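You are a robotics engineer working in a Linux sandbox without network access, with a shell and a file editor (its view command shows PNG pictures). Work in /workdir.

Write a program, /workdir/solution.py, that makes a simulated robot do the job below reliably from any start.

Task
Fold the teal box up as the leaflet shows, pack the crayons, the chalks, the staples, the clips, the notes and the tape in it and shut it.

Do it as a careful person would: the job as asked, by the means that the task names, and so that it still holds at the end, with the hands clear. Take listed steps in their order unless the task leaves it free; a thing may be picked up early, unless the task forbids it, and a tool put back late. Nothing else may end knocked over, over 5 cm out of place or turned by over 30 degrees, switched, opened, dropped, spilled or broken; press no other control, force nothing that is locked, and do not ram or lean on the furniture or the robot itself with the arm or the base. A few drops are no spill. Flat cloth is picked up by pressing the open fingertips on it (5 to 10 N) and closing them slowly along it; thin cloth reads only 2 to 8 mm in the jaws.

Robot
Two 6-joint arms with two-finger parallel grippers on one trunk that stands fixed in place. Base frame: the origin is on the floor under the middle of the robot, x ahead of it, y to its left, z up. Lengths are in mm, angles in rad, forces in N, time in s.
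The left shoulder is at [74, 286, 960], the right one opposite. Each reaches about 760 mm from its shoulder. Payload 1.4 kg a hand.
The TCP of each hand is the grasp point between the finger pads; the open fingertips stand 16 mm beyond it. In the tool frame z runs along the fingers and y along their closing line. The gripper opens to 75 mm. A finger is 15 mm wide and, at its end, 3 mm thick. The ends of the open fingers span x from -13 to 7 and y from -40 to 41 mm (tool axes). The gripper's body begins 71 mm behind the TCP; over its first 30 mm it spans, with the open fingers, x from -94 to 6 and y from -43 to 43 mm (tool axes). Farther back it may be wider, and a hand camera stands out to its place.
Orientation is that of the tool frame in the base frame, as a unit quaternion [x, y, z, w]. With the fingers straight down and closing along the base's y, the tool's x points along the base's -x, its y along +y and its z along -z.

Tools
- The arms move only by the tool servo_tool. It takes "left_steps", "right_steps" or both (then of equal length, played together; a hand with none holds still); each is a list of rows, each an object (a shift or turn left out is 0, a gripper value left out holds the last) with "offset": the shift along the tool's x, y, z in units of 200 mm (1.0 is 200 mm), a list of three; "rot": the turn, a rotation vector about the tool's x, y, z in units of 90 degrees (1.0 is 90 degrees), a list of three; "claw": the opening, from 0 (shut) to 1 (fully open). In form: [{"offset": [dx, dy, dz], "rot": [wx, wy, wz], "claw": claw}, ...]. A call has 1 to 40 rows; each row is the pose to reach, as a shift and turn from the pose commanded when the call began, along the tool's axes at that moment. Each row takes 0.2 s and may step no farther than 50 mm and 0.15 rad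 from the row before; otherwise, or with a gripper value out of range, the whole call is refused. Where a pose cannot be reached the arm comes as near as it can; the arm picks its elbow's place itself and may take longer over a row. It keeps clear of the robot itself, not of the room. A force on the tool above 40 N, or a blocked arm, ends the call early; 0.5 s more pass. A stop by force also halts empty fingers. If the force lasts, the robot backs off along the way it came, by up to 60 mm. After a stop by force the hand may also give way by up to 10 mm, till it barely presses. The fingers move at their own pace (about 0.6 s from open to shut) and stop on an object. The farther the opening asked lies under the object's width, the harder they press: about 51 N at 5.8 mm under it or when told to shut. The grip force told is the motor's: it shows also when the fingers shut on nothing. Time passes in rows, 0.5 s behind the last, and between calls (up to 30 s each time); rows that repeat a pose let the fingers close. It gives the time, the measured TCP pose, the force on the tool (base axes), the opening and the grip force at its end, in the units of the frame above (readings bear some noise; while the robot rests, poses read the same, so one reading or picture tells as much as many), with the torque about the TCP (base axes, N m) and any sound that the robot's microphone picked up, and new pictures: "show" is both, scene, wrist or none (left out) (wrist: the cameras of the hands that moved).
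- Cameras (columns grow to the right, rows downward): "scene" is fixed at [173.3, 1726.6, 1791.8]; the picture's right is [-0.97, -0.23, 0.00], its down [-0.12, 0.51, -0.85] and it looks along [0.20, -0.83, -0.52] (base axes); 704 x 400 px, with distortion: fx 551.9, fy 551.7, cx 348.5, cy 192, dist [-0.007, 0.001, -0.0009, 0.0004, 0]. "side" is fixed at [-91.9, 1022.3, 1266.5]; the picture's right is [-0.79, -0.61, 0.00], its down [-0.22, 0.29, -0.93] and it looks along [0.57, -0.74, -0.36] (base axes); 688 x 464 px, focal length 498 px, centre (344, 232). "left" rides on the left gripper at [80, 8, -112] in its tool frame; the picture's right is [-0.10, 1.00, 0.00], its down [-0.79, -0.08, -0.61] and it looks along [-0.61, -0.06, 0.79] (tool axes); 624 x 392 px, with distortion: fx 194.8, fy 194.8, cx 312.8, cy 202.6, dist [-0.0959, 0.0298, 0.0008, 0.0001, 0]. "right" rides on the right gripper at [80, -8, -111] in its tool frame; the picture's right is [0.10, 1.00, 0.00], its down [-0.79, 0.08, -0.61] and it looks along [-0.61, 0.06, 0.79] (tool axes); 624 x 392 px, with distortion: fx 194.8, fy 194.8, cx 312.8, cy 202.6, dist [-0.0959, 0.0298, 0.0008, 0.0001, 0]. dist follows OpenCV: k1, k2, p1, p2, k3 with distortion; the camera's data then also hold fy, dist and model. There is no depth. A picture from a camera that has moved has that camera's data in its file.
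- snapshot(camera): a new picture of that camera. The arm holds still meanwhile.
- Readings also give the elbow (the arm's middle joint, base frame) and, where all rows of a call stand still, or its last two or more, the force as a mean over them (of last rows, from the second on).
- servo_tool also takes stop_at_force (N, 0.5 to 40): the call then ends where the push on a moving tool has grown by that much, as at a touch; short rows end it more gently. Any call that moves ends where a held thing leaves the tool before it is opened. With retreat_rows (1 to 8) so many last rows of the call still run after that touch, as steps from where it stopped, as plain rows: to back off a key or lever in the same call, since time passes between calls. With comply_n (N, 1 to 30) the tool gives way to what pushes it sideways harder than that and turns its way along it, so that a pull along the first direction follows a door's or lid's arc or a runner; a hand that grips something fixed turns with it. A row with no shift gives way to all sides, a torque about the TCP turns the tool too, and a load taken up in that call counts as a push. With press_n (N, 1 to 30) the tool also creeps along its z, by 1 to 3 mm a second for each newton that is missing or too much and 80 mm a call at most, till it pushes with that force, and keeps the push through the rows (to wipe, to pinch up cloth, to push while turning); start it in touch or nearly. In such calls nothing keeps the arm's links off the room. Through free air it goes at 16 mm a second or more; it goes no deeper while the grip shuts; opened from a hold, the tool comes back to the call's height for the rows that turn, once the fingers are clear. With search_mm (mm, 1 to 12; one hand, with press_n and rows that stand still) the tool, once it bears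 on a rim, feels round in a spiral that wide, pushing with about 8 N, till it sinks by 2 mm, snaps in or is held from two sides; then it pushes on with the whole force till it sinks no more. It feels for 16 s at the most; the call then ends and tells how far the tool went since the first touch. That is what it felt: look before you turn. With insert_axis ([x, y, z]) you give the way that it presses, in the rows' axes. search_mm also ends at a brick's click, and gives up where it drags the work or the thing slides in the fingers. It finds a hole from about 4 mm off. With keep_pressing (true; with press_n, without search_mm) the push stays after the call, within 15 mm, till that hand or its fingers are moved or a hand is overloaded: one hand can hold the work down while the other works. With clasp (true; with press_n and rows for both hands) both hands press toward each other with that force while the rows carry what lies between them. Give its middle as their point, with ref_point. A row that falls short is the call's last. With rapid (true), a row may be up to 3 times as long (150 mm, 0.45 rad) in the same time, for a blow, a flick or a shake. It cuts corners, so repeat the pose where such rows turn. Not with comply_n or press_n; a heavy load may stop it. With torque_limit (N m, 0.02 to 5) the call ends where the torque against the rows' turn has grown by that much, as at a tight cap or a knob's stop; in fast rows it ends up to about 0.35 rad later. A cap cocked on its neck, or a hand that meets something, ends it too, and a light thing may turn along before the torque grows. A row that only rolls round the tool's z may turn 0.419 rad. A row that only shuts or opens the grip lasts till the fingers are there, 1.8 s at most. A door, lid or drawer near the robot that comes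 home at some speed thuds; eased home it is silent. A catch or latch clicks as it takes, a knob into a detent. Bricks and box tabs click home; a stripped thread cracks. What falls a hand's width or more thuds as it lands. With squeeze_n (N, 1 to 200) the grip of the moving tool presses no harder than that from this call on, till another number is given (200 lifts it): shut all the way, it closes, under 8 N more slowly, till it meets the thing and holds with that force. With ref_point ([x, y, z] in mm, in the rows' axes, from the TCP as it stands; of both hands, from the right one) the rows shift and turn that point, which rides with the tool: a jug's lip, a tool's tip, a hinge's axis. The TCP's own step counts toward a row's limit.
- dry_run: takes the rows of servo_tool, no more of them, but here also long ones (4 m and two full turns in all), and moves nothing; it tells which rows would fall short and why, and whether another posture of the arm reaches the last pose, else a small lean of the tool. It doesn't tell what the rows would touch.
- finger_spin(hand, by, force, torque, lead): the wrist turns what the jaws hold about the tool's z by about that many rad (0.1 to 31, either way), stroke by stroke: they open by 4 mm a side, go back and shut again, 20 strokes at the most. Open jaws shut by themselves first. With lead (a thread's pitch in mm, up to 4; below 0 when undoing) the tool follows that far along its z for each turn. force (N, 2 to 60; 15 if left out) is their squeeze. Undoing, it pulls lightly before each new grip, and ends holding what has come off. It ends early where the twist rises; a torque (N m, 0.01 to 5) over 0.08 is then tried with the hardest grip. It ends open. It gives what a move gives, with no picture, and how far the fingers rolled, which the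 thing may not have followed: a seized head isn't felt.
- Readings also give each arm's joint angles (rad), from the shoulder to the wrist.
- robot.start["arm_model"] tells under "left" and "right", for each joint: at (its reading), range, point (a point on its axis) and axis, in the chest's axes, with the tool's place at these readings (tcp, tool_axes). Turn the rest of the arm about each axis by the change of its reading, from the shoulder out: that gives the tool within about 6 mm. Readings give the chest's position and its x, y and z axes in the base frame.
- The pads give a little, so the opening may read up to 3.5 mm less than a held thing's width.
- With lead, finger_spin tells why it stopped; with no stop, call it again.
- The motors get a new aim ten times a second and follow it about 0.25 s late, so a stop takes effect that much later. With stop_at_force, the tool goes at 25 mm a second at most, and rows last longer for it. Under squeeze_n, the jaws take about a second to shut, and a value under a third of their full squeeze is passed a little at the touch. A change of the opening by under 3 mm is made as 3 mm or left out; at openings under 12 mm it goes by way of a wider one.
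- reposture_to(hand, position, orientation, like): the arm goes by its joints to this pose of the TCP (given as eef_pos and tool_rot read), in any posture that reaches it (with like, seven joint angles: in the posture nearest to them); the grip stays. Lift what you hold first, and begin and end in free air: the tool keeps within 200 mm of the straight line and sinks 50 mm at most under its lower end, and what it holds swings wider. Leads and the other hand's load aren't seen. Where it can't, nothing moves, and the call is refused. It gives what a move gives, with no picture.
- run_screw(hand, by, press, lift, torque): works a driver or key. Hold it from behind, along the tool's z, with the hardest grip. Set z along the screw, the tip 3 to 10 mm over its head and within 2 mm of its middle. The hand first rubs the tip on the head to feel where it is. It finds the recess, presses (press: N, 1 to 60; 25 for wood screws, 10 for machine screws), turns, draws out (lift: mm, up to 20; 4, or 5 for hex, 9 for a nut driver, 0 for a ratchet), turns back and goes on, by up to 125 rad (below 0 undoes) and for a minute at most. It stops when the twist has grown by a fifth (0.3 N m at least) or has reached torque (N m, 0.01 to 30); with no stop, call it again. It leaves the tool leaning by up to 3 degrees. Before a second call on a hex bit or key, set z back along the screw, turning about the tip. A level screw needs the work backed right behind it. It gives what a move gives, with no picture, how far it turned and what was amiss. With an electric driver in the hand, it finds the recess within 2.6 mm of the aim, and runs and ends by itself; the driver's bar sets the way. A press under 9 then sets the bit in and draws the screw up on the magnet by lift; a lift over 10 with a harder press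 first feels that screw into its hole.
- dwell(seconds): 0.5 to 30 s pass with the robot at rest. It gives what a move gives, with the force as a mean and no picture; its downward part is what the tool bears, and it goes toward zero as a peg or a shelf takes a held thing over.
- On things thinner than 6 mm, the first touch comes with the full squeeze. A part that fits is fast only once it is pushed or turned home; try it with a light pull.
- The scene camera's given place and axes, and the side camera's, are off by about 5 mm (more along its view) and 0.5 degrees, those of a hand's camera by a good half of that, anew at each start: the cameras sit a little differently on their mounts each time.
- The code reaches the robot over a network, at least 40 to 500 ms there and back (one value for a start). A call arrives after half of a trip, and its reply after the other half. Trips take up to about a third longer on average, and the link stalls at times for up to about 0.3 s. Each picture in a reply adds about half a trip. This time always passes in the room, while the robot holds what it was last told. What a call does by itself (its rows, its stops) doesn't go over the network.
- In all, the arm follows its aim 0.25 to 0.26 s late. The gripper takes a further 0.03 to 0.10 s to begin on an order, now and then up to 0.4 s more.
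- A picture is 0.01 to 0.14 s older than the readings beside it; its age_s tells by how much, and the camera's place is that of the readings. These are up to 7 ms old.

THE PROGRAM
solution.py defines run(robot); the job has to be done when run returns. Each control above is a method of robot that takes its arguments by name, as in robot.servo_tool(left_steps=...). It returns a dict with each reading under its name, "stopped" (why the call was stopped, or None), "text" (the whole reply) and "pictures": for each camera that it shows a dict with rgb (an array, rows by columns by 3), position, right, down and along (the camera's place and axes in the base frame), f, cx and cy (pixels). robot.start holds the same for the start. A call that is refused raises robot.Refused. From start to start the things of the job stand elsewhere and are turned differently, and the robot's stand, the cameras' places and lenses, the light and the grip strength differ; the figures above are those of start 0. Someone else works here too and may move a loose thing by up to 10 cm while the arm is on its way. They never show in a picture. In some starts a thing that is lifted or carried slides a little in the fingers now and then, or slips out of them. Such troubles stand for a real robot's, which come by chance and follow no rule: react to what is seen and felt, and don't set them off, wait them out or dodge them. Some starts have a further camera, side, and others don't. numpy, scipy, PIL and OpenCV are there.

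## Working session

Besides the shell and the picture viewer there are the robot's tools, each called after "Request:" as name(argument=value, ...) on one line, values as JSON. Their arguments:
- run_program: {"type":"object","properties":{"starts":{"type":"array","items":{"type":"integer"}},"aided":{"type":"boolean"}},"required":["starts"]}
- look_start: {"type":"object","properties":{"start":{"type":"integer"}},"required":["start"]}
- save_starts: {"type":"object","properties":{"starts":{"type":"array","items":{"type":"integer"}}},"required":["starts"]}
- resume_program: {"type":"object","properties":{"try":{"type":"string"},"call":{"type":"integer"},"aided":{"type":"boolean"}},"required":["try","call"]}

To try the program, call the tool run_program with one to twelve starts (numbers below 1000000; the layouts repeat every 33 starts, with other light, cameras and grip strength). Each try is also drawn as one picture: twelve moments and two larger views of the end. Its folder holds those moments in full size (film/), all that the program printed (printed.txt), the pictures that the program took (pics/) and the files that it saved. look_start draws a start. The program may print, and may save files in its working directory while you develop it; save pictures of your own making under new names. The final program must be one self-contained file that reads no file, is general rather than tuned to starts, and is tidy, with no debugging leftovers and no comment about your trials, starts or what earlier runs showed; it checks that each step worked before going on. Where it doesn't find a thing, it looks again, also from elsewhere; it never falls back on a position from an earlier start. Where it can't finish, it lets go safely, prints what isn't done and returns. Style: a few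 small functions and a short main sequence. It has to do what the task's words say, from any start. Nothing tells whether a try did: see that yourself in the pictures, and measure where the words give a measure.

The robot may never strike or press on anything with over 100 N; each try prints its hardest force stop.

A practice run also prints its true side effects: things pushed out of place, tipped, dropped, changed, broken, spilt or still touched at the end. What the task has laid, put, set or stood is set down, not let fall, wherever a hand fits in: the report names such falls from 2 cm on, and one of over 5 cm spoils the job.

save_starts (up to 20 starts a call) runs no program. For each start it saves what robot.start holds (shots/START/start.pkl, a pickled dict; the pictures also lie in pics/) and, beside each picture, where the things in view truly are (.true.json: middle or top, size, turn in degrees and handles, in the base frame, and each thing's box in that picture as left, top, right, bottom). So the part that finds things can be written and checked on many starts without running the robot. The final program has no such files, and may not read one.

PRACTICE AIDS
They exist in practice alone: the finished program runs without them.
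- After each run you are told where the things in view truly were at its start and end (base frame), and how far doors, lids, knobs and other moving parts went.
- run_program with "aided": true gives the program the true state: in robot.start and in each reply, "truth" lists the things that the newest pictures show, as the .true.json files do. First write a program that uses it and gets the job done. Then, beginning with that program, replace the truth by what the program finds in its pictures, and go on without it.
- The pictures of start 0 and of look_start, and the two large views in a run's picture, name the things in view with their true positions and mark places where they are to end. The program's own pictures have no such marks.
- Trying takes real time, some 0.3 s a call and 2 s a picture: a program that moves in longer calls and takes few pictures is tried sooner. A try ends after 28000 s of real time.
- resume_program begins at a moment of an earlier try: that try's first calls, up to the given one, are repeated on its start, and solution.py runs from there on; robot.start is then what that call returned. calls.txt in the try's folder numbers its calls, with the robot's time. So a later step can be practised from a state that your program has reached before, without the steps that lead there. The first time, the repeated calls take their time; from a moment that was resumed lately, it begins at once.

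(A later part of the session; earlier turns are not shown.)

```bash
cd /workdir; ls; wc -l src/*.py src_old/*.py; cat solution.py; cat dbg.py
```

```text
__pycache__
bench.py
cal1.pkl
cal1.py
cal2.py
cases.py
dbg.py
dv.py
ex_ear.py
feas.py
kin.py
kin0.py
kp.py
lay.py
lay2.py
mk.py
mock.py
mont.py
outl.pkl
outl.py
pics
plan.py
runs
shots
sol.py
solution.py
src
src_old
start0
t1.py
up.py
v
xl.py
    94 src/a_geom.py
    73 src/b_view.py
   199 src/c_box.py
   239 src/d_arm.py
   154 src/e_look.py
     3 src/e_map.py
   195 src/f_plan.py
   113 src/g_fold.py
    78 src/h_tray.py
    63 src/j_lid.py
     6 src/z_dev.py
    84 src_old/a_geom.py
    73 src_old/b_view.py
   199 src_old/c_box.py
   222 src_old/d_arm.py
   127 src_old/e_look.py
    59 src_old/f_carry.py
   138 src_old/f_fold.py
   136 src_old/g_tray.py
     6 src_old/z_dev.py
  2261 total
import sys; sys.path.insert(0,'/workdir')
from dbg import *
def run(robot):
    job=begin(robot,('069_start15',627)); arm=job.left; holder=job.right; rb=job.robot; stop,hand=job.stop,job.hand
    def aims(rows):
        normals = [job.panel('lid', {'back wall': wall, 'lid': lid})[:3, 2] for wall, lid, *_ in rows]
        return [Aim(job.frame @ on_lid(job, hand, wall, lid), 0, job.frame[:3, :3] @ (force * normal + [0, back, -down]))
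                for normal, (wall, lid, force, back, down) in zip(normals, rows)]
    for _ in range(5): rb.dwell(seconds=30)
    for part in ([(90, 90, 2, 0, 0)], [(90, 80, 0, 0, 0)], [(90, 40, 0, 0, 0)], [(80, 10, 0, 0, 0)], [(60, 0, 0, 0, 0)]):
        job.move(arm, aims(part), step=10)
        trace(job, holder, 'up')
    rb.dwell(seconds=20); trace(job, holder, 'later')
from sol import *
import sol
np.set_printoptions(precision=1,suppress=True,linewidth=200)
def overlay(v,frame,angles,sc=1.5,text=''):
    im=np.ascontiguousarray(cv2.resize(np.clip(v.rgb*1.5*(.7+.3*v.clear[...,None]),0,255).astype(np.uint8),None,fx=sc,fy=sc,interpolation=cv2.INTER_CUBIC)[:,:,::-1])
    for u in visible_rim(v,inv(v.pose)@frame@panel_frames(angles))[2]: cv2.circle(im,tuple(np.int32(((u+.5)*sc-.5)*8)),8,(0,0,255),-1,cv2.LINE_AA,3)
    cv2.putText(im,text,(5,20),0,.7,(0,255,255),2); return im
import pickle,time,sys
class Proxy:
    """counts calls, keeps truth"""
    def __init__(s,rb,n=0,T=None): s.rb=rb; s.start=rb.start; s.Refused=rb.Refused; s.n=n; s.T=T or {}; s.fresh={}; s.note(rb.start)
    def note(s,r):
        s.r=r
        if r.get('truth'): s.fresh={t['name'].replace('teal box ',''):t for t in r['truth']}; s.T.update(s.fresh)
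    def __getattr__(s,f):
        def call(**k):
            r=getattr(s.rb,f)(**k); s.n+=1; s.note(r)
            ex=[l for l in r['text'].split('\n') if l and not l.startswith(('left_','right_','chest','time_s','left joints','right joints','stops so far'))]
            if f=='servo_tool' and (ex or r['stopped']): print('  !',s.n,[e[:150] for e in ex])
            return r
        return call
    def ang(s):
        b=s.fresh.get('teal box'); sh=lambda k:''.join(w[0] for w in k.split()) if ' ' in k else k
        return ' '.join(f"{sh(k)}:{t['now']:.0f}" for k,t in s.fresh.items() if abs(t.get('now',0))>=1)+(f" box {b['centre'][0]:.0f},{b['centre'][1]:.0f},{b['centre'][2]:.0f} {b['yaw']:.0f} t{b['tilt']:.0f}" if b else '')
Job.__getstate__=lambda s:{k:v for k,v in s.__dict__.items() if k!='robot'}
SH=lambda k:''.join(w[0] for w in k.split()) if ' ' in k else k
_fit=sol.fit_box; LAST={}
def fit_box_(*a,**k):
    r=_fit(*a,**k); LAST[id(r[0])]=r; return r
sol.fit_box=fit_box_
_measure=sol.measure
def measure_(job,arm,view,*a,**k):
    before=job.frame; LAST.clear(); ok=_measure(job,arm,view,*a,**k); rb=job.robot; r=LAST.get(id(job.frame)) or list(LAST.values())[-1]
    p=arm.tip()[:3,3]; d=apply(job.frame@inv(before),p)-p
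    if VERB[0] or not ok: print(f"{rb.n} see{arm.name[0]} {'ok' if ok else 'BAD'} {r[3]:.2f}/{np.divide(*Coverage(view,r[0]).mismatch(r[1])):.2f} d{d}",*[f'{SH(k)}:{v:.0f}' for k,v in r[1].items() if abs(v)>2],'|',rb.ang())
    cv2.imwrite(f'k_{rb.n:03d}_{arm.name}.jpg',overlay(view,r[0],r[1],1,f'{rb.n} see')); pickle.dump((view.pose,np.packbits(view.clear),before,r,dict(rb.T),arm.tip()),open(f'm_{rb.n:03d}.pkl','wb'))
    return ok
sol.measure=measure=measure_; VERB=[1]
def keep(rb,cam,tag):
    r=rb.snapshot(camera=cam); im=np.ascontiguousarray(np.clip(r['pictures'][cam]['rgb'][:,:,::-1]*1.5,0,255).astype(np.uint8)); cv2.putText(im,f'{rb.n} {tag}',(5,20),0,.7,(0,255,255),2); cv2.imwrite(f'k_{rb.n:03d}_{cam}.jpg',im)
def trace(job,arm,tag,cam=None):
    rb=job.robot
    if tag.startswith(('choose','arrange')): return print('  ',arm.name,tag)
    if TRACE[0]: keep(rb,cam or arm.name,tag)
    print(rb.n,tag,arm.name[0],job.local(arm)[:3,3],'F',arm.force@job.frame[:3,:3],'o',arm.opening,rb.ang() if TRACE[0] else '')
sol.trace=trace; TRACE=[1]
def mark(job,tag=''):
    rb=job.robot; pickle.dump((job,rb.n,rb.T),open(f'st_{rb.n}.pkl','wb')); print(f'== {rb.n} {tag}')
sol.mark=mark
def begin(robot,src=None):
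    if not src: return Job(Proxy(robot))
    job,n,T=pickle.load(open(f'/workdir/runs/{src[0]}/st_{src[1]}.pkl','rb')); job.robot=Proxy(robot,n,T)
    if getattr(job,'clearing',None) is None: stub_map(job,283,(545,-195,40),(700,330))
    if type(robot).__name__=='Mock': robot.sync(job)
    return job

def lag(job,arm,tag=''):
    arm.note(job.robot.dwell(seconds=0.5)); a,b=arm.tip(),arm.tip(arm.joints); print(job.robot.n,'lag',tag,arm.name,(a-b)[:3,3],np.degrees(rotvec(a[:3,:3]@b[:3,:3].T)))

def stub_map(job,edge,board,leaf):
    g=np.dstack([*np.mgrid[:250,:350]*4+MAP_CORNER[:,None,None],np.zeros((250,350))])
    q=apply(inv(on_table(*board)),g); bad=(abs(q[...,0])<105)&(abs(q[...,1])<130)|(g[...,0]>leaf[0])&(g[...,1]>leaf[1])
    job.edge=edge; job.clearing=cv2.distanceTransform(np.uint8(~bad),cv2.DIST_L2,5)*4
```

```bash
cd /workdir; cat src/a_geom.py src/b_view.py src/c_box.py
```

```text
"""Fold a mailer box up from its flat blank, pack six things in it and shut it.

Lengths are in mm, forces in N and angles in degrees (joints in rad).  The box frame lies on the table under the
middle of the box's floor, with y toward the lid.  The hands' cameras measure the box before and after each step.
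"""
import collections
import contextlib
import itertools

import cv2
import numpy as np
from numpy.linalg import inv, norm
from scipy.ndimage import map_coordinates
from scipy.optimize import least_squares, minimize
from scipy.spatial import ConvexHull
from scipy.spatial.transform import Rotation

X, Y, Z = np.eye(3)
TABLE = 740.0


class Failed(Exception):
    """A step did not work, even when tried again."""


class Stopped(Exception):
    """A move ended early."""


# ---------------------------------------------------------------- geometry

def rot(vector):
    return cv2.Rodrigues(np.asarray(vector, float))[0]


def rotvec(matrix):
    return Rotation.from_matrix(matrix).as_rotvec()


def pose(matrix=np.eye(3), point=(0, 0, 0)):
    result = np.eye(4)
    result[:3, :3], result[:3, 3] = matrix, point
    return result


def shift(x, y, z):
    return pose(point=(x, y, z))


def turn(axis, angle, about=(0, 0, 0)):
    matrix = rot(np.multiply(axis, np.radians(angle)))
    return pose(matrix, about - matrix @ about)


def apply(frame, points):
    return np.asarray(points, float) @ frame[:3, :3].T + frame[:3, 3]


def spots_at(poses, points):
    """The points as carried by each of the poses."""
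    return np.swapaxes(poses[..., :3, :3] @ np.transpose(points) + poses[..., :3, 3:], -1, -2)


def blend(a, b, part):
    return pose(a[:3, :3] @ rot(rotvec(a[:3, :3].T @ b[:3, :3]) * part), a[:3, 3] + (b[:3, 3] - a[:3, 3]) * part)


def apart(a, b):
    """The distance and the angle between two poses."""
    return norm(a[:3, 3] - b[:3, 3]), np.degrees(norm(rotvec(a[:3, :3].T @ b[:3, :3])))


def on_table(x, y, yaw):
    return shift(x, y, TABLE) @ turn(Z, yaw)


def heading(vector):
    return np.degrees(np.arctan2(vector[1], vector[0]))


def place_of(frame):
    return np.array([frame[0, 3], frame[1, 3], heading(frame[:, 0])])


def wrap(angle):
    return (angle + 180) % 360 - 180


def cos_sin(angle):
    return np.cos(np.radians(angle)), np.sin(np.radians(angle))


def unit(vectors):
    return vectors / np.maximum(norm(vectors, axis=-1, keepdims=True), 1e-9)
# ---------------------------------------------------------------- pictures

class View:
    """A picture with its lens and its camera's pose."""

    def __init__(self, picture):
        axes = np.array([picture['right'], picture['down'], picture['along']], float).T
        self.pose = pose(Rotation.from_matrix(axes).as_matrix(), picture['position'])
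        self.focal = np.array([picture['f'], picture.get('fy', picture['f'])])
        self.centre = np.array([picture['cx'], picture['cy']])
        self.dist = np.array(picture.get('dist', np.zeros(5)), float)
        self.rgb = cv2.GaussianBlur(np.asarray(picture['rgb'], np.float32), (0, 0), 0.8)
        red, green, blue = cv2.split(self.rgb)
        self.tint = green - red
        self.purity = self.tint / (green + red + 8)
        self.teal = (self.purity > 0.22) & (blue > 0.65 * green) & (blue < 1.45 * green)
        self.clear = np.ones(self.teal.shape, np.uint8)

    def project(self, points):
        """Pixels of points given in the camera's frame."""
        flat = np.clip(points[..., :2] / np.maximum(points[..., 2:], 1e-3), -3, 3)
        x, y = flat[..., 0], flat[..., 1]
        k1, k2, p1, p2, k3 = self.dist
        r = x * x + y * y
        gain = 1 + r * (k1 + r * (k2 + r * k3))
        bent = [x * gain + 2 * p1 * x * y + p2 * (r + 2 * x * x), y * gain + 2 * p2 * x * y + p1 * (r + 2 * y * y)]
        return np.stack(bent, -1) * self.focal + self.centre

    def rays(self, pixels):
        flat = ((np.asarray(pixels, float) - self.centre) / self.focal).reshape(-1, 1, 2)
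        flat = cv2.undistortPointsIter(flat, np.eye(3), self.dist, None, None, (cv2.TERM_CRITERIA_COUNT, 12, 0))[:, 0]
        return np.c_[flat, np.ones(len(flat))]

    def on_plane(self, pixels, height):
        """Where the pixels' rays meet a level plane."""
        rays = self.rays(pixels) @ self.pose[:3, :3].T
        return self.pose[:3, 3] + rays * ((height - self.pose[2, 3]) / np.minimum(rays[:, 2:], -1e-3))

    def outline(self, points, along, outward):
        """Pixels of outline points and the outward normals there."""
        pixels = self.project(points)
        normals = unit(self.project(points + along) - pixels)[:, ::-1] * [1, -1]
        return pixels, normals * np.sign(((self.project(points + outward) - pixels) * normals).sum(1))[:, None]


def sample(image, pixels, order=1):
    return map_coordinates(image, [pixels[..., 1], pixels[..., 0]], order=order, output=np.float32)


def find_edges(image, pixels, normals, reach, gate=None):
    """Seek along each normal where the image falls most steeply; give that pixel and the fall."""
    steps = np.arange(-reach - 1, reach + 1.01, 0.5)
    spots = pixels[:, None] + normals[:, None] * steps[:, None]
    fall = sample(image, spots - normals[:, None]) - sample(image, spots + normals[:, None])
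    allowed = 1 if gate is None else gate(spots - 2 * normals[:, None], spots + 2 * normals[:, None])
    best = (fall * allowed * (1 - 0.5 * (steps / reach) ** 2))[:, 2:-2].argmax(1) + 2
    rows = np.arange(len(pixels))
    near = best[:, None] + np.arange(-2, 3)
    weights = np.maximum(fall[rows[:, None], near], 0) ** 3 + 1e-9
    offsets = (steps[near] * weights).sum(1) / weights.sum(1)
    return pixels + normals * offsets[:, None], (fall * allowed)[rows, best]


def settle(misses, start, slack, scale):
    """Robust least squares on pixel misses, each unknown held near zero within its slack; gives its spread too."""
    x = np.array(start, float)
    for _ in range(3):
        miss = misses(x)
        slopes = np.array([(misses(x + 0.01 * step) - miss) / 0.01 for step in np.eye(len(x))])
        weighted = slopes / (1 + (miss / scale) ** 2) / (2 * scale) ** 2
        spread = inv(weighted @ slopes.T + np.diag(slack ** -2.0))
        x = x - spread @ (weighted @ miss + x / slack ** 2)
    return x, np.sqrt(np.diag(spread))
# ---------------------------------------------------------------- the box and how it is seen

CARD = 3.0


def mirrored(half):
    return half + [(-x, y) for x, y in reversed(half)]


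def blank():
    """The panels: name -> parent, outward direction, distance of the hinge, outline."""
    panels = {
        'floor': (None, Y, 0, mirrored([(106.5, -74), (106.5, 74)])),
        'front wall': ('floor', -Y, 74, mirrored([(106.5, -119.1), (106.5, -74)])),
        'wall top': ('front wall', -Y, 119.1, mirrored([(103.9, -125.9), (103.9, -119.1)])),
        'inner wall': ('wall top', -Y, 125.9, mirrored(
            [(42, -169), (42, -172), (77, -172), (77, -169), (101.3, -169), (103.7, -125.9)])),
        'back wall': ('floor', Y, 74, mirrored([(106.5, 74), (106.5, 118.8)])),
        'lid': ('back wall', Y, 118.8, mirrored([(102.3, 118.8), (102.3, 257)])),
        'tuck': ('lid', Y, 257, mirrored([(97.8, 257), (85.4, 294.1)]))}
    right = {
        'side': ('floor', X, 106.5, [(106.5, -70.7), (152, -70.7), (152, 70.7), (106.5, 70.7)]),
        'front ear': ('side', -Y, 70.7, [(109.5, -70.7), (109.5, -129.4), (140, -129.4), (150, -109.7), (150, -70.7)]),
        'back ear': ('side', Y, 70.7, [(150, 70.7), (150, 103.6), (140, 123.3), (109.5, 123.3), (109.5, 70.7)]),
        'wing': ('lid', X, 102.3, [(102.3, 126), (112, 130.5), (121, 137), (130.5, 149.5), (139.2, 166.8),
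                                   (139.2, 236), (102.3, 251.2)])}
    for side, sign in (('right ', 1), ('left ', -1)):
        for name, (parent, outward, hinge, outline) in right.items():
            panels[side + name] = (side + parent if parent == 'side' else parent, outward * [sign, 1, 1], hinge,
                                   [(sign * x, y) for x, y in outline[::sign]])
    return panels


PANELS = blank()
NAMES = list(PANELS)
SLOTS = [[(x, -70), (x, -65), (x + 36.5, -65), (x + 36.5, -70)] for x in (-77.5, 41)]


def panel_map():
    """Which panel lies where in the flat blank, in cells of a quarter millimetre."""
    cells = np.full((2000, 1300), 255, np.uint8)
    for index, outline in [*enumerate(panel[3] for panel in PANELS.values()), *((255, slot) for slot in SLOTS)]:
        cv2.fillPoly(cells, [np.int32((np.add(outline, [162, 190]) * 4).round())], index)
    return cells


def rim_points():
    """Points along the panels' rims in the flat blank: their panels, places and directions."""
    found = []
    for index, outline in [*enumerate(panel[3] for panel in PANELS.values()), *((0, slot) for slot in SLOTS)]:
        corners = np.c_[outline, np.full(len(outline), CARD / 2)]
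        for a, b in zip(corners, np.roll(corners, -1, 0)):
            count = int(norm(b - a) / 5) if norm(b - a) > 9 else 0
            found += [(index, a + (b - a) * (k + 0.5) / count, unit(b - a)) for k in range(count)]
    return map(np.array, zip(*found))


def owners(points):
    """The panels in which these points of the flat blank lie."""
    cells = np.clip((points[:, :2] + [162, 190]) * 4 + 0.5, 0, [1299, 1999]).astype(int)
    return PANEL_MAP[cells[:, 1], cells[:, 0]]


PANEL_MAP = panel_map()
RIM_PANEL, RIM_POINT, RIM_ALONG = rim_points()
RIM_CREASE = owners(RIM_POINT + np.cross(RIM_ALONG, Z)) < 255


def borne_by(names):
    """The numbers of these panels and of all that hang on them."""
    found = set(names)
    for name, (parent, *_) in PANELS.items():
        found |= {name} if parent in found else set()
    return [NAMES.index(name) for name in found]


def panel_frames(angles):
    """For each panel, the pose that takes it from the flat blank to its place in the box frame."""
    frames = {None: np.eye(4)}
    for name, (parent, outward, hinge, _) in PANELS.items():
        axis = [outward[1], -outward[0], 0]
        frames[name] = frames[parent] @ turn(axis, angles[name], outward * hinge + Z * CARD / 2)
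    return np.array([frames[name] for name in NAMES])


def carried(frames, points, weight=1):
    return np.einsum('nij,nj->ni', frames[:, :3, :3], points) + weight * frames[:, :3, 3]


def cast(frames, rays):
    """For rays from the frames' origin: the depth at which each meets the card, and whether on a teal face."""
    depth, teal = np.full(len(rays), np.inf), np.zeros(len(rays), bool)
    for index, back in enumerate(inv(frames)):
        eye, local = back[:3, 3], rays @ back[:3, :3].T
        for layer, level in enumerate(np.linspace(0, CARD, 3)[::-1 if eye[2] > CARD / 2 else 1]):
            reach = (level - eye[2]) / (local[:, 2] + 1e-9)
            hit = (owners(eye + local * reach[:, None]) == index) & (reach > 0) & (reach < depth)
            depth[hit], teal[hit] = reach[hit], layer == 0 and abs(eye[2] - CARD / 2) > CARD / 2
    return depth, teal


def visible_rim(view, frames):
    """The rim points where a teal face should be seen to end: panels, places in the blank, pixels, normals."""
    facing = np.sign(inv(frames)[:, 2, 3] - CARD / 2)[RIM_PANEL]
    flat, own = RIM_POINT + np.outer(facing, Z) * CARD / 2, frames[RIM_PANEL]
    points = carried(own, flat)
    pixels, normals = view.outline(points, carried(own, RIM_ALONG, 0), carried(own, np.cross(RIM_ALONG, Z), 0))
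    depth, inside = cast(frames, view.rays(pixels - 1.5 * normals))
    beyond, outside = cast(frames, view.rays(pixels + normals))
    good = inside & ~outside & (abs(depth - points[:, 2]) < 10) & (points[:, 2] > 30)
    good &= (sample(view.clear, pixels, 0) > 0) & (np.isinf(beyond) | ~RIM_CREASE)
    return RIM_PANEL[good], flat[good], pixels[good], normals[good]


def teal_edges(view, pixels, normals, reach):
    """Seek where the teal ends along each normal; gives that pixel and whether there is such an edge."""
    def gate(inner, outer):
        purity = sample(view.purity, inner)
        return (purity > 0.22) & (sample(view.purity, outer) < 0.7 * purity) & (sample(view.clear, outer, 0) > 0)

    edges, fall = find_edges(view.tint, pixels, normals, reach, gate)
    return edges, fall > 4


def fit_box(view, frame, angles, loose, reaches, pivot, tilt, unknown=()):
    """Fit the box's pose and its loose angles (name -> slack) to the teal edges, but for those of unknown panels.

    Gives the pose, the angles, the spreads of the unknowns and the share of the expected edges that was found.
    """
    def state(x):
        moved = frame @ shift(*(pivot + x[3:6])) @ pose(rot(np.radians(x[:3]))) @ shift(*-pivot)
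        return moved, {**angles, **{name: angles[name] + change for name, change in zip(loose, x[6:])}}

    def frames_of(x):
        moved, bent = state(x)
        return inv(view.pose) @ moved @ panel_frames(bent)

    slack = np.r_[tilt, tilt, 10, 30, 30, 5 * tilt, list(loose.values())]
    x, spread, share = 0 * slack, slack, 0
    for reach in reaches:
        panels, flat, pixels, normals = visible_rim(view, frames_of(x))
        edges, good = teal_edges(view, pixels, normals, reach)
        good &= ~np.isin(panels, borne_by(unknown))
        if good.sum() < 25:
            return frame, angles, slack, 0

        def misses(x):
            return ((view.project(carried(frames_of(x)[panels], flat)) - edges) * normals).sum(1)[good]

        x, spread = settle(misses, x, slack, reach / 4)
        share = (abs(misses(x)) < 1.2).sum() / len(good)
    return *state(x), spread, share


class Coverage:
    """The teal in a view, on a coarse grid round the box."""

    def __init__(self, view, frame):
        pixels = np.argwhere(view.clear[::4, ::4])[:, ::-1] * 4
        self.rays, self.camera = view.rays(pixels), inv(view.pose) @ frame
        self.teal = view.teal[pixels[:, 1], pixels[:, 0]]
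        self.near = (abs(apply(inv(frame), view.on_plane(pixels, TABLE)) - Y * 60) < [190, 270, 50]).all(1)

    def mismatch(self, angles):
        """In how many spots teal is missing on the card or shows beside it, and in how many the card is in view."""
        depth, expected = cast(self.camera @ panel_frames(angles), self.rays)
        return np.where(self.teal, np.isinf(depth) & self.near, expected).sum(), max(expected.sum(), 1)


def scan(view, frame, angles, name, span):
    """The angle of one panel, within a span, that the picture bears out best."""
    coverage = Coverage(view, frame)

    def evidence(angle):
        bent = {**angles, name: angle}
        found = teal_edges(view, *visible_rim(view, coverage.camera @ panel_frames(bent))[2:], 2.5)[1]
        return found.sum() - 0.6 * (~found).sum() - 0.25 * coverage.mismatch(bent)[0]

    return max(np.arange(span[0], span[1] + 1, 4.0), key=evidence)


def search_box(views, angles, places):
    """The place on the table (x, y, yaw), at or near one of those given, where the card covers most teal."""
    rows, columns = np.mgrid[20:2000:56, 20:1300:56].reshape(2, -1)
    owner = PANEL_MAP[rows, columns]
    flat = np.c_[columns / 4 - 162, rows / 4 - 190, 0 * rows + CARD / 2][owner < 255]
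    points = carried(panel_frames(angles)[owner[owner < 255]], flat)
    maps = [cv2.GaussianBlur(np.float32(view.teal * 1.3 - 0.3) * view.clear, (0, 0), 2) for view in views]

    def cover(place):
        return sum(sample(image, view.project(apply(inv(view.pose) @ on_table(*place), points))).mean()
                   for view, image in zip(views, maps)) / len(views)

    tries = [minimize(lambda place: -cover(place), start, method='Nelder-Mead',
                      options={'initial_simplex': start + np.vstack([np.zeros(3), np.diag([20, 20, 10])]),
                               'xatol': 0.5, 'fatol': 1})
             for start in np.array(sorted(places, key=cover)[-6:], float)]
    best = min(tries, key=lambda result: result.fun)
    return best.x, -best.fun
```

```bash
cd /workdir; cat src/d_arm.py src/e_look.py src/e_map.py
```

```text
# ---------------------------------------------------------------- the arms

JOINTS = [0, 1, 3, 4, 5, 6]
STIFFNESS = np.array([80, 80, 80, 10, 10, 10]) * 1e3         # N mm per rad
STICTION = np.array([4.5, 13, 10, 9, 7.5, 7.5]) / 1e3        # rad by which a joint trails its command
FINGER_END, JAWS = 16.0, 75.0
FINGER_OUTLINE = np.array([(-27.1, 0, -28), (-6.8, 0, -2), (5.2, 0, 0), (5.2, 3.1, 0), (5, 5.6, -14), (5, 8.7, -30)])
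FINGER = np.array([(x, y, z) for xs, ys, z in (((-7, 5), (0, 3), 0), ((-70, 6), (0, 20), -76)) for x in xs for y in ys])
BODY = np.array(list(itertools.product((-94, 8), (-45, 45), (-74, -150))))
CAMERA = np.array(list(itertools.product((55, 105), (-30, 30), (-111, -151))))
HAND_BALLS = np.array([(-44, 0, -185), (-10, 0, -115), (-60, 0, -115), (80, 0, -130), (-30, 0, -70), (-12, 0, -35), (0, 0, -8)])
RADII = np.array([60, 60, 60, 52, 52, 52, 38, 42, 22, 9])

Aim = collections.namedtuple('Aim', 'pose gap push', defaults=(None, None, (0, 0, 0)))


def hand_parts(gap):
    """The corners of the fingers, the gripper's body and the camera, in the frame of the fingertips."""
    return [(FINGER + Y * gap / 2) * [1, side, 1] for side in (1, -1)] + [BODY, CAMERA]


def pointing(point, yaw, pitch=0, roll=0):
    """The fingertips at a point, pointing down and by pitch toward yaw."""
    return pose(Rotation.from_euler('ZYZ', [yaw, 180 - pitch, roll], degrees=True).as_matrix(), point)


class Arm:
    """One arm: its kinematics, what was learnt of its errors and what it was last told.  Poses are the fingertips'."""

    def __init__(self, start, name):
        model = start['arm_model'][name]
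        chest = np.round(start['chest position'], -1)
        self.name = name
        self.axes = unit(np.array(model['axis'])[JOINTS])
        self.pivots = np.array(model['point'])[JOINTS] + chest
        self.rest = np.array(model['at'])[JOINTS]
        self.low, self.high = np.array(model['range'])[JOINTS].T
        tool = Rotation.from_matrix(np.array(model['tool_axes']).T).as_matrix()
        self.home = pose(tool, model['tcp'] + chest) @ shift(0, 0, FINGER_END)
        self.shoulder = np.r_[self.pivots[0, :2], self.pivots[1, 2]]
        self.offsets = np.zeros(6)
        self.gap = JAWS
        self.note(start)
        self.restart(start)
        self.mount = inv(self.command @ shift(0, 0, FINGER_END)) @ View(start['pictures'][name]).pose

    def note(self, reply):
        self.read = np.array(reply[self.name + '_joint angles'])[JOINTS]
        self.opening = reply[self.name + '_opening']
        self.force = np.array(reply[self.name + '_wrist_force'])

    def restart(self, reply):
        """Go on from the measured pose, as the robot does after a stop."""
        self.command = pose(Rotation.from_quat(reply[self.name + '_tool_rot']).as_matrix(), reply[self.name + '_eef_pos'])
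        self.joints, self.lead, self.push = self.read, np.zeros(6), np.zeros(3)
        self.goal = self.tip()

    def forward(self, joints):
        """The nominal pose at these joints, and how its point moves with each."""
        frame, axes, pivots = np.eye(4), [], []
        for axis, pivot, angle in zip(self.axes, self.pivots, np.degrees(joints - self.rest)):
            axes.append(frame[:3, :3] @ axis)
            pivots.append(apply(frame, pivot))
            frame = frame @ turn(axis, angle, pivot)
        frame = frame @ self.home
        return frame, np.cross(axes, frame[:3, 3] - pivots)

    def tip(self, joints=None):
        return self.forward((self.read if joints is None else joints) + self.offsets)[0]

    def solve(self, poses):
        """The joints for each of the poses, and how much room each leaves to the arm's limits (rad)."""
        sign, upper, fore, bend = np.sign(self.axes[0, 2]), 264.0, 252.2, 0.2402
        across, along = poses[..., :3, 0], poses[..., :3, 2]
        wrist = poses[..., :3, 3] - 44 * across - (166.4 + FINGER_END) * along - self.shoulder
        out = unit(wrist * [1, 1, 0])
        slope = np.arctan2((along * out).sum(-1), along[..., 2]) % (2 * np.pi)
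        normal = out * np.cos(slope)[..., None] - Z * np.sin(slope)[..., None]
        radius = norm(wrist[..., :2], axis=-1) - 20 - 74 * np.sin(slope)
        height = wrist[..., 2] - 74 * np.cos(slope)
        stretch = (radius ** 2 + height ** 2 - upper ** 2 - fore ** 2) / (2 * upper * fore)
        elbow = np.arccos(np.clip(stretch, -1, 1))
        lift = np.arctan2(radius, height) - np.arctan2(fore * np.sin(elbow), upper + fore * np.cos(elbow))
        roll = np.arctan2((across * np.cross(along, normal)).sum(-1), (across * normal).sum(-1))
        joints = np.stack([sign * np.arctan2(out[..., 1], out[..., 0]), lift, elbow + bend, slope - lift - elbow - bend,
                           np.arccos(sign * (along * np.cross(Z, out)).sum(-1)), sign * roll], -1) - self.offsets
        room = np.minimum(joints - self.low, self.high - joints).min(-1)
        return joints, np.minimum(room, 2 * (0.98 - stretch))

    def room(self, poses):
        """The room that each pose leaves to the arm's limits and to the robot's own trunk."""
        nearest = spots_at(poses, np.vstack([BODY, CAMERA, [-90, 0, -250]]))[..., 0].min(-1)
        return np.minimum(self.solve(poses)[1], (np.minimum(nearest + 100, poses[..., 0, 3]) - 260) / 100)

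    def balls(self, poses):
        """The middles of the balls that stand for the forearm and the hand, in each of the poses."""
        swing, lift, elbow = np.moveaxis(self.solve(poses)[0][..., :3, None], -2, 0)
        out = np.cos(swing) * X + np.sin(swing) * Y * np.sign(self.axes[0, 2])
        start = self.shoulder + out * (20 + 264 * np.sin(lift)) + Z * 264 * np.cos(lift)
        along = out * np.sin(lift + elbow - 0.24) + Z * np.cos(lift + elbow - 0.24)
        return np.concatenate([start[..., None, :] + along[..., None, :] * [[0], [125], [250]], spots_at(poses, HAND_BALLS)], -2)

    def nearest(self, target):
        """The joints for a pose, the hand leaning and rolling just as much as it takes to get there."""
        leans = np.radians(np.r_[0:70:0.25, 0:-50:-0.25])
        poses = np.repeat(target[None], len(leans), 0)
        side = unit(np.cross(target[:3, 3] - self.shoulder, Z))
        poses[:, :3, :3] = Rotation.from_rotvec(np.outer(leans, side)).as_matrix() @ target[:3, :3]
        for _ in range(2):
            roll = self.solve(poses)[0][:, 5]
            excess = (roll - np.clip(roll, self.low[5] + 0.04, self.high[5] - 0.04)) * np.sign(self.axes[0, 2])
            poses[:, :3, :3] = poses[:, :3, :3] @ Rotation.from_rotvec(np.outer(-excess, Z)).as_matrix()
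        joints, room = self.solve(poses)
        return np.clip(joints[np.argmin(abs(leans) + 1e3 * np.maximum(0.02 - room, 0))], self.low, self.high)

    def line(self, aims, step):
        """Rows of joints, gap and push that go straight from aim to aim, by step mm at a time."""
        rows = []
        for target, gap, push in aims:
            target, push = self.goal if target is None else target, np.array(push, float)
            self.gap = self.gap if gap is None else gap
            distance, angle = apart(self.goal, target)
            count = int(np.ceil(max(distance / step, angle / min(7, 0.6 * step), norm(push - self.push) / 3, 1)))
            rows += [(self.nearest(blend(self.goal, target, part)), self.gap, self.push + (push - self.push) * part)
                     for part in np.arange(1, count + 1) / count]
            self.goal, self.push = target, push
        return rows

    def swing(self, target, gap=None):
        """Rows that go to a pose joint by joint, never lower than at either end."""
        ends = np.array([self.nearest(self.goal), self.nearest(target)])
        self.goal, self.push, self.gap = self.tip(ends[1]), np.zeros(3), self.gap if gap is None else gap
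        heights = [self.tip(joints)[2, 3] for joints in ends]
        count = int(np.ceil(max(apart(self.tip(ends[0]), self.goal)[0] / 35, np.ptp(ends, axis=0).max() / 0.11, 1)))
        rows = []
        for part in np.arange(1, count + 1) / count:
            joints = ends[0] + (ends[1] - ends[0]) * part
            sag = heights[0] + (heights[1] - heights[0]) * part - self.tip(joints)[2, 3]
            rows.append((self.nearest(shift(0, 0, sag) @ self.tip(joints)) if sag > 1 else joints, self.gap, self.push))
        return rows

    def give(self, joints, push):
        """How far the soft joints give under a push, short of where the robot would take the arm for blocked."""
        slopes = self.forward(joints)[1]
        bend = slopes @ push / STIFFNESS
        return bend * min(1, 110 / max(norm(bend @ slopes), 1))

    def order(self, joints, push):
        """The pose to command so that the soft joints come to these angles and press with this force."""
        self.lead = np.clip(self.lead + 3 * (joints - self.joints), -STICTION, STICTION)
        self.joints = joints
        asked = joints + self.lead + self.give(joints, push)
        return self.forward(np.clip(asked, self.low + 0.006, self.high - 0.006))[0] @ shift(0, 0, -FINGER_END)

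    def strained(self, aim):
        """Where the fingertips are with this aim, and where they are told to go so as to push."""
        joints = self.nearest(aim.pose)
        return self.tip(joints), self.tip(joints + self.give(joints, aim.push))

    def view(self, picture):
        """The hand camera's picture, placed by the corrected kinematics and with the hand itself masked."""
        view = View(picture)
        view.pose = self.tip() @ self.mount
        for corners in hand_parts(self.opening)[:3]:
            cv2.fillConvexPoly(view.clear, cv2.convexHull(np.int32(view.project(apply(inv(self.mount), corners)))), 0)
        view.clear = cv2.erode(view.clear, np.ones((7, 7), np.uint8), borderValue=0)
        return view

    def fit_mount(self, views):
        """Correct the camera's place on the hand by where the open fingers show in these pictures."""
        dark = -np.mean([view.rgb.max(2) for view in views], 0)
        corners = FINGER_OUTLINE + Y * self.opening / 2
        pieces = [(a + (b - a) * part, unit(b - a)) for a, b in zip(corners, corners[1:])
                  for part in (np.linspace(0.15, 0.85, 6) if norm(b - a) > 5 else [0.5])]
        points, along = (np.vstack([part, part * [1, -1, 1]]) for part in map(np.array, zip(*pieces)))
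        points, along, change = apply(inv(self.mount), points), along @ self.mount[:3, :3], np.zeros(3)
        outward = np.cross(unit(points), along) * np.repeat([-1, 1], len(pieces))[:, None]
        for reach in (12, 8, 4, 2):
            pixels, normals = views[0].outline(points - change, along, outward)
            edges, fall = find_edges(dark, pixels, normals, reach)
            change = settle(lambda x: ((views[0].project(points - x) - edges) * normals).sum(1)[fall > 6],
                            change, np.full(3, 4.0), reach / 8)[0]
        self.mount = self.mount @ shift(*change)


class Rig:
    """Both arms, moved through the robot's calls."""

    def __init__(self, robot):
        self.robot = robot
        self.left, self.right = self.arms = [Arm(robot.start, name) for name in ('left', 'right')]

    def other(self, arm):
        return self.right if arm is self.left else self.left

    def play(self, tracks, **options):
        """Play each arm's rows together; gives the number of clicks heard."""
        count = max(map(len, tracks.values()))
        orders, last = [], {arm: arm.command for arm in tracks}
        for index in range(count):
            rows = {arm: rows[min(index, len(rows) - 1)] for arm, rows in tracks.items()}
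            ahead = {arm: arm.order(joints, push) for arm, (joints, _, push) in rows.items()}
            pieces = 1 + int(max(max(np.divide(apart(last[arm], ahead[arm]), (48, 8.2))) for arm in tracks))
            orders += [{arm: (blend(last[arm], ahead[arm], (k + 1) / pieces), rows[arm][1]) for arm in tracks}
                       for k in range(pieces)]
            last = ahead
        clicks = 0
        for index in range(0, len(orders), 40):
            batch, steps = orders[index:index + 40], {}
            for arm in tracks:
                moves = [(inv(arm.command) @ order[arm][0], order[arm][1]) for order in batch]
                steps[arm.name + '_steps'] = [
                    {'offset': list(move[:3, 3] / 200), 'rot': list(rotvec(move[:3, :3]) / (np.pi / 2)),
                     'claw': float(np.clip(gap / JAWS, 0, 1))} for move, gap in moves]
                arm.command = batch[-1][arm][0]
            reply = self.robot.servo_tool(**steps, **options)
            clicks += reply['text'].count('click')
            stopped = 'now the measured one' in reply['text']
            for arm in self.arms:
                arm.note(reply)
                if stopped:
                    arm.restart(reply)
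            if stopped or 'out of reach' in reply['text']:
                raise Stopped
        return clicks

    def anchor(self, arm):
        """Tell the arm its whole pose anew: after a stop it is not known exactly what it aims at."""
        arm.note(self.robot.reposture_to(
            hand=arm.name, position=list(arm.command[:3, 3]), like=list(np.insert(arm.read, 2, 0)),
            orientation=list(Rotation.from_matrix(arm.command[:3, :3]).as_quat())))

    def move(self, arm, aims, step=25, **options):
        return self.play({arm: arm.line(aims, step)}, **options)

    def picture(self, arm):
        """What a hand's camera sees once the arm has come to rest."""
        arm.note(self.robot.dwell(seconds=0.5))
        return arm.view(self.robot.snapshot(camera=arm.name)['pictures'][arm.name])
# ---------------------------------------------------------------- looking at the box

class Job(Rig):
    """The rig with what is known of the box and its surroundings."""

    def __init__(self, robot):
        super().__init__(robot)
        self.frame = on_table(400, 200, -90)
        self.angles = dict.fromkeys(NAMES, 0.0)
        self.edge, self.clearing = None, None

    def local(self, arm):
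        """An arm's fingertips in the box frame."""
        return inv(self.frame) @ arm.tip()

    def panel(self, name, changes={}):
        """A panel's pose in the box frame, with some angles changed."""
        return panel_frames({**self.angles, **changes})[NAMES.index(name)]

    def rim(self, changes={}):
        return carried(panel_frames({**self.angles, **changes})[RIM_PANEL], RIM_POINT)

    def raised(self, but=(), changes={}):
        """Points on the rims of the panels that stand off the table, in the box frame."""
        wanted = (self.rim(changes)[:, 2] > 8) & ~np.isin(RIM_PANEL, [NAMES.index(name) for name in but])
        return np.vstack([self.rim(changes)[wanted][::2], -Z * 1e3])

    def travel(self, arm, target, gap=None):
        """Go to a pose, by way of a height at which the hand clears the box unless it is near."""
        top = 0 if max(apart(arm.goal, target)) < 20 else TABLE + max(self.rim()[:, 2].max(), 40) + 35
        start, end = (shift(0, 0, max(top - spot[2, 3], 0)) @ spot for spot in (arm.goal, target))
        self.play({arm: arm.line([Aim(start)], 35) + arm.swing(end, gap) + arm.line([Aim(target)], 35)})

    def aims(self, poses, gap=None, down=0):
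        return [Aim(self.frame @ local, gap, -down * Z) for local in poses]

    def from_shoulder(self, arm, point, pitch=0, roll=0):
        """The pose in the box frame at a point of it, leaning away from the arm's shoulder."""
        return pointing(point, heading(point - apply(inv(self.frame), arm.shoulder)), pitch, roll)


def measure(job, arm, view, spans={}, tilt=1.0):
    """Update the box's pose and angles from a view, seeking some anew within their spans; tells whether it showed."""
    pivot, place = job.local(arm)[:3, 3], place_of(job.frame)
    for attempt in range(2):
        angles = {**job.angles, **{name: np.clip(job.angles[name], *span) for name, span in spans.items()}}
        if attempt:
            around = itertools.product(range(-120, 121, 30), range(-120, 121, 30), range(-36, 37, 12))
            place = search_box([view], angles, place + np.array(list(around)))[0]
        frame = fit_box(view, on_table(*place), angles, {}, (24, 16, 8, 4), pivot, tilt, spans)[0]
        for name, span in spans.items():
            angles[name] = scan(view, frame, angles, name, span)
        loose = {name: 4 if name in spans else 2 for name in NAMES if name in spans or 4 < abs(angles[name]) != 90}
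        frame, angles, spread, share = fit_box(view, on_table(*place_of(frame)), angles, loose, (8, 6, 4, 2), pivot, tilt)
        wrong, seen = Coverage(view, frame).mismatch(angles)
        if share - 4 * wrong / seen > 0.55 and spread[3:6].max() < 4:
            panels, _, pixels, normals = visible_rim(view, inv(view.pose) @ frame @ panel_frames(angles))
            found = panels[teal_edges(view, pixels, normals, 2)[1]]
            shown = all((found == NAMES.index(name)).sum() >= 7 for name in spans)
            job.frame, job.angles = frame, angles if shown else job.angles
            return shown
    return False


def overview(job, arm, spans={}):
    """Look at the box, or at the panels in question, from one place after another till they show."""
    chosen = np.isin(RIM_PANEL, [NAMES.index(name) for name in spans or ['floor']])
    middle = job.rim()[chosen].mean(0) * [0.8, 0.8, 1]
    for height, pitch, roll in ((130, 10, 0), (110, 10, 70), (110, 10, -70), (230, 20, 0), (230, 25, 50), (230, 25, -50)):
        job.travel(arm, job.frame @ job.from_shoulder(arm, middle + Z * height, pitch, roll), JAWS)
        if measure(job, arm, job.picture(arm), spans):
            return
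    raise Failed('the box was lost from sight')


def look(job, arm, spans={}):
    """Measure the box from where the hand is, or else from above; tells by how much it was off there."""
    here, before = arm.goal[:3, 3], job.frame
    if not measure(job, arm, job.picture(arm), spans):
        overview(job, arm, spans)
    return norm(apply(job.frame @ inv(before), here) - here)


def hover(job, arm, local, gap, height=60):
    """Bring the hand over a pose in the box frame, measuring the box from there till it stays put."""
    for _ in range(4):
        job.travel(arm, job.frame @ shift(0, 0, height) @ local, gap)
        if look(job, arm) < 12:
            return job.travel(arm, job.frame @ shift(0, 0, height) @ local, gap)
    raise Failed('the box does not lie still')


def park(job, arm):
    side = np.sign(arm.shoulder[1])
    spot = pointing(arm.shoulder + [210, 90 * side, -20], 20 * side)
    if apart(arm.goal, spot)[0] > 20:
        job.travel(arm, spot)


def recover(job):
    """After a stop: let go, raise the hands that are near the box, and tell each arm its pose anew."""
    for arm in job.arms:
        rise = max(TABLE + 150 - arm.goal[2, 3], 0)
        for aims in ([Aim(None, min(arm.opening + 25, JAWS))] * 3, [Aim(shift(0, 0, rise) @ arm.goal)]) if rise else ():
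            with contextlib.suppress(Stopped):
                job.move(arm, aims, squeeze_n=200)
    for arm in job.arms:
        job.anchor(arm)


def find_blank(job):
    """Find the flat blank in the first pictures, or else in new ones from above the table."""
    pictures = job.robot.start['pictures']
    views = [arm.view(pictures[arm.name]) for arm in job.arms]
    views += [View(picture) for name, picture in pictures.items() if name not in ('left', 'right')]
    places = list(itertools.product(range(250, 650, 50), range(-400, 500, 50), range(0, 360, 20)))
    for yaw in (-25, 0, -50, None):
        place, cover = search_box(views, job.angles, places)
        if cover > 0.4:
            job.frame = on_table(*place)
            return
        if yaw is not None:
            job.travel(job.left, pointing(job.left.shoulder + apply(turn(Z, yaw), [330, 0, 40]), yaw, 25))
            views = [job.picture(job.left)]
    raise Failed('the box was not found')


def calibrate(job):
    """Learn both cameras' mounts and both arms' joint offsets from pictures of the flat blank."""
    seen = []
    for arm, side in zip(job.arms, (1, -1)):
        views = []
        for back, height, pitch, roll in ((0, 170, 15, 0), (20, 110, 10, 60), (0, 100, 40, 10), (60, 120, 10, -60)):
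            point = Z * height + back * unit(apply(inv(job.frame), arm.shoulder) * [1, 1, 0])
            job.travel(arm, job.frame @ job.from_shoulder(arm, point, pitch, roll * side), JAWS)
            views.append(job.picture(arm))
            if measure(job, arm, views[-1], tilt=4):
                seen.append((arm, arm.read, inv(job.frame) @ views[-1].pose, place_of(job.frame)))
                job.frame = on_table(*place_of(job.frame))
        arm.fit_mount(views)
        park(job, arm)
    if any(sum(sight[0] is arm for sight in seen) < 2 for arm in job.arms):
        return False

    def misses(x):
        job.left.offsets, job.right.offsets = x[:6] / 20, x[6:12] / 20
        pairs = [(arm.tip(read), on_table(*x[12:]) @ camera @ inv(arm.mount)) for arm, read, camera, _ in seen]
        return np.concatenate([x[:12]] + [np.r_[(a - b)[:3, 3], 200 * rotvec(a[:3, :3] @ b[:3, :3].T)] for a, b in pairs])

    best = least_squares(misses, np.r_[np.zeros(12), seen[0][3]], loss='soft_l1', f_scale=2).x
    job.frame, worst = on_table(*best[12:]), abs(misses(best)[12:]).max()
    for arm in job.arms:
        arm.goal = arm.tip(arm.joints)
    return worst < 6
# ---------------------------------------------------------------- the table

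MAP_CORNER, MAP_CELL, MAP_SHAPE = np.array([0, -600]), 4, (250, 350)
```

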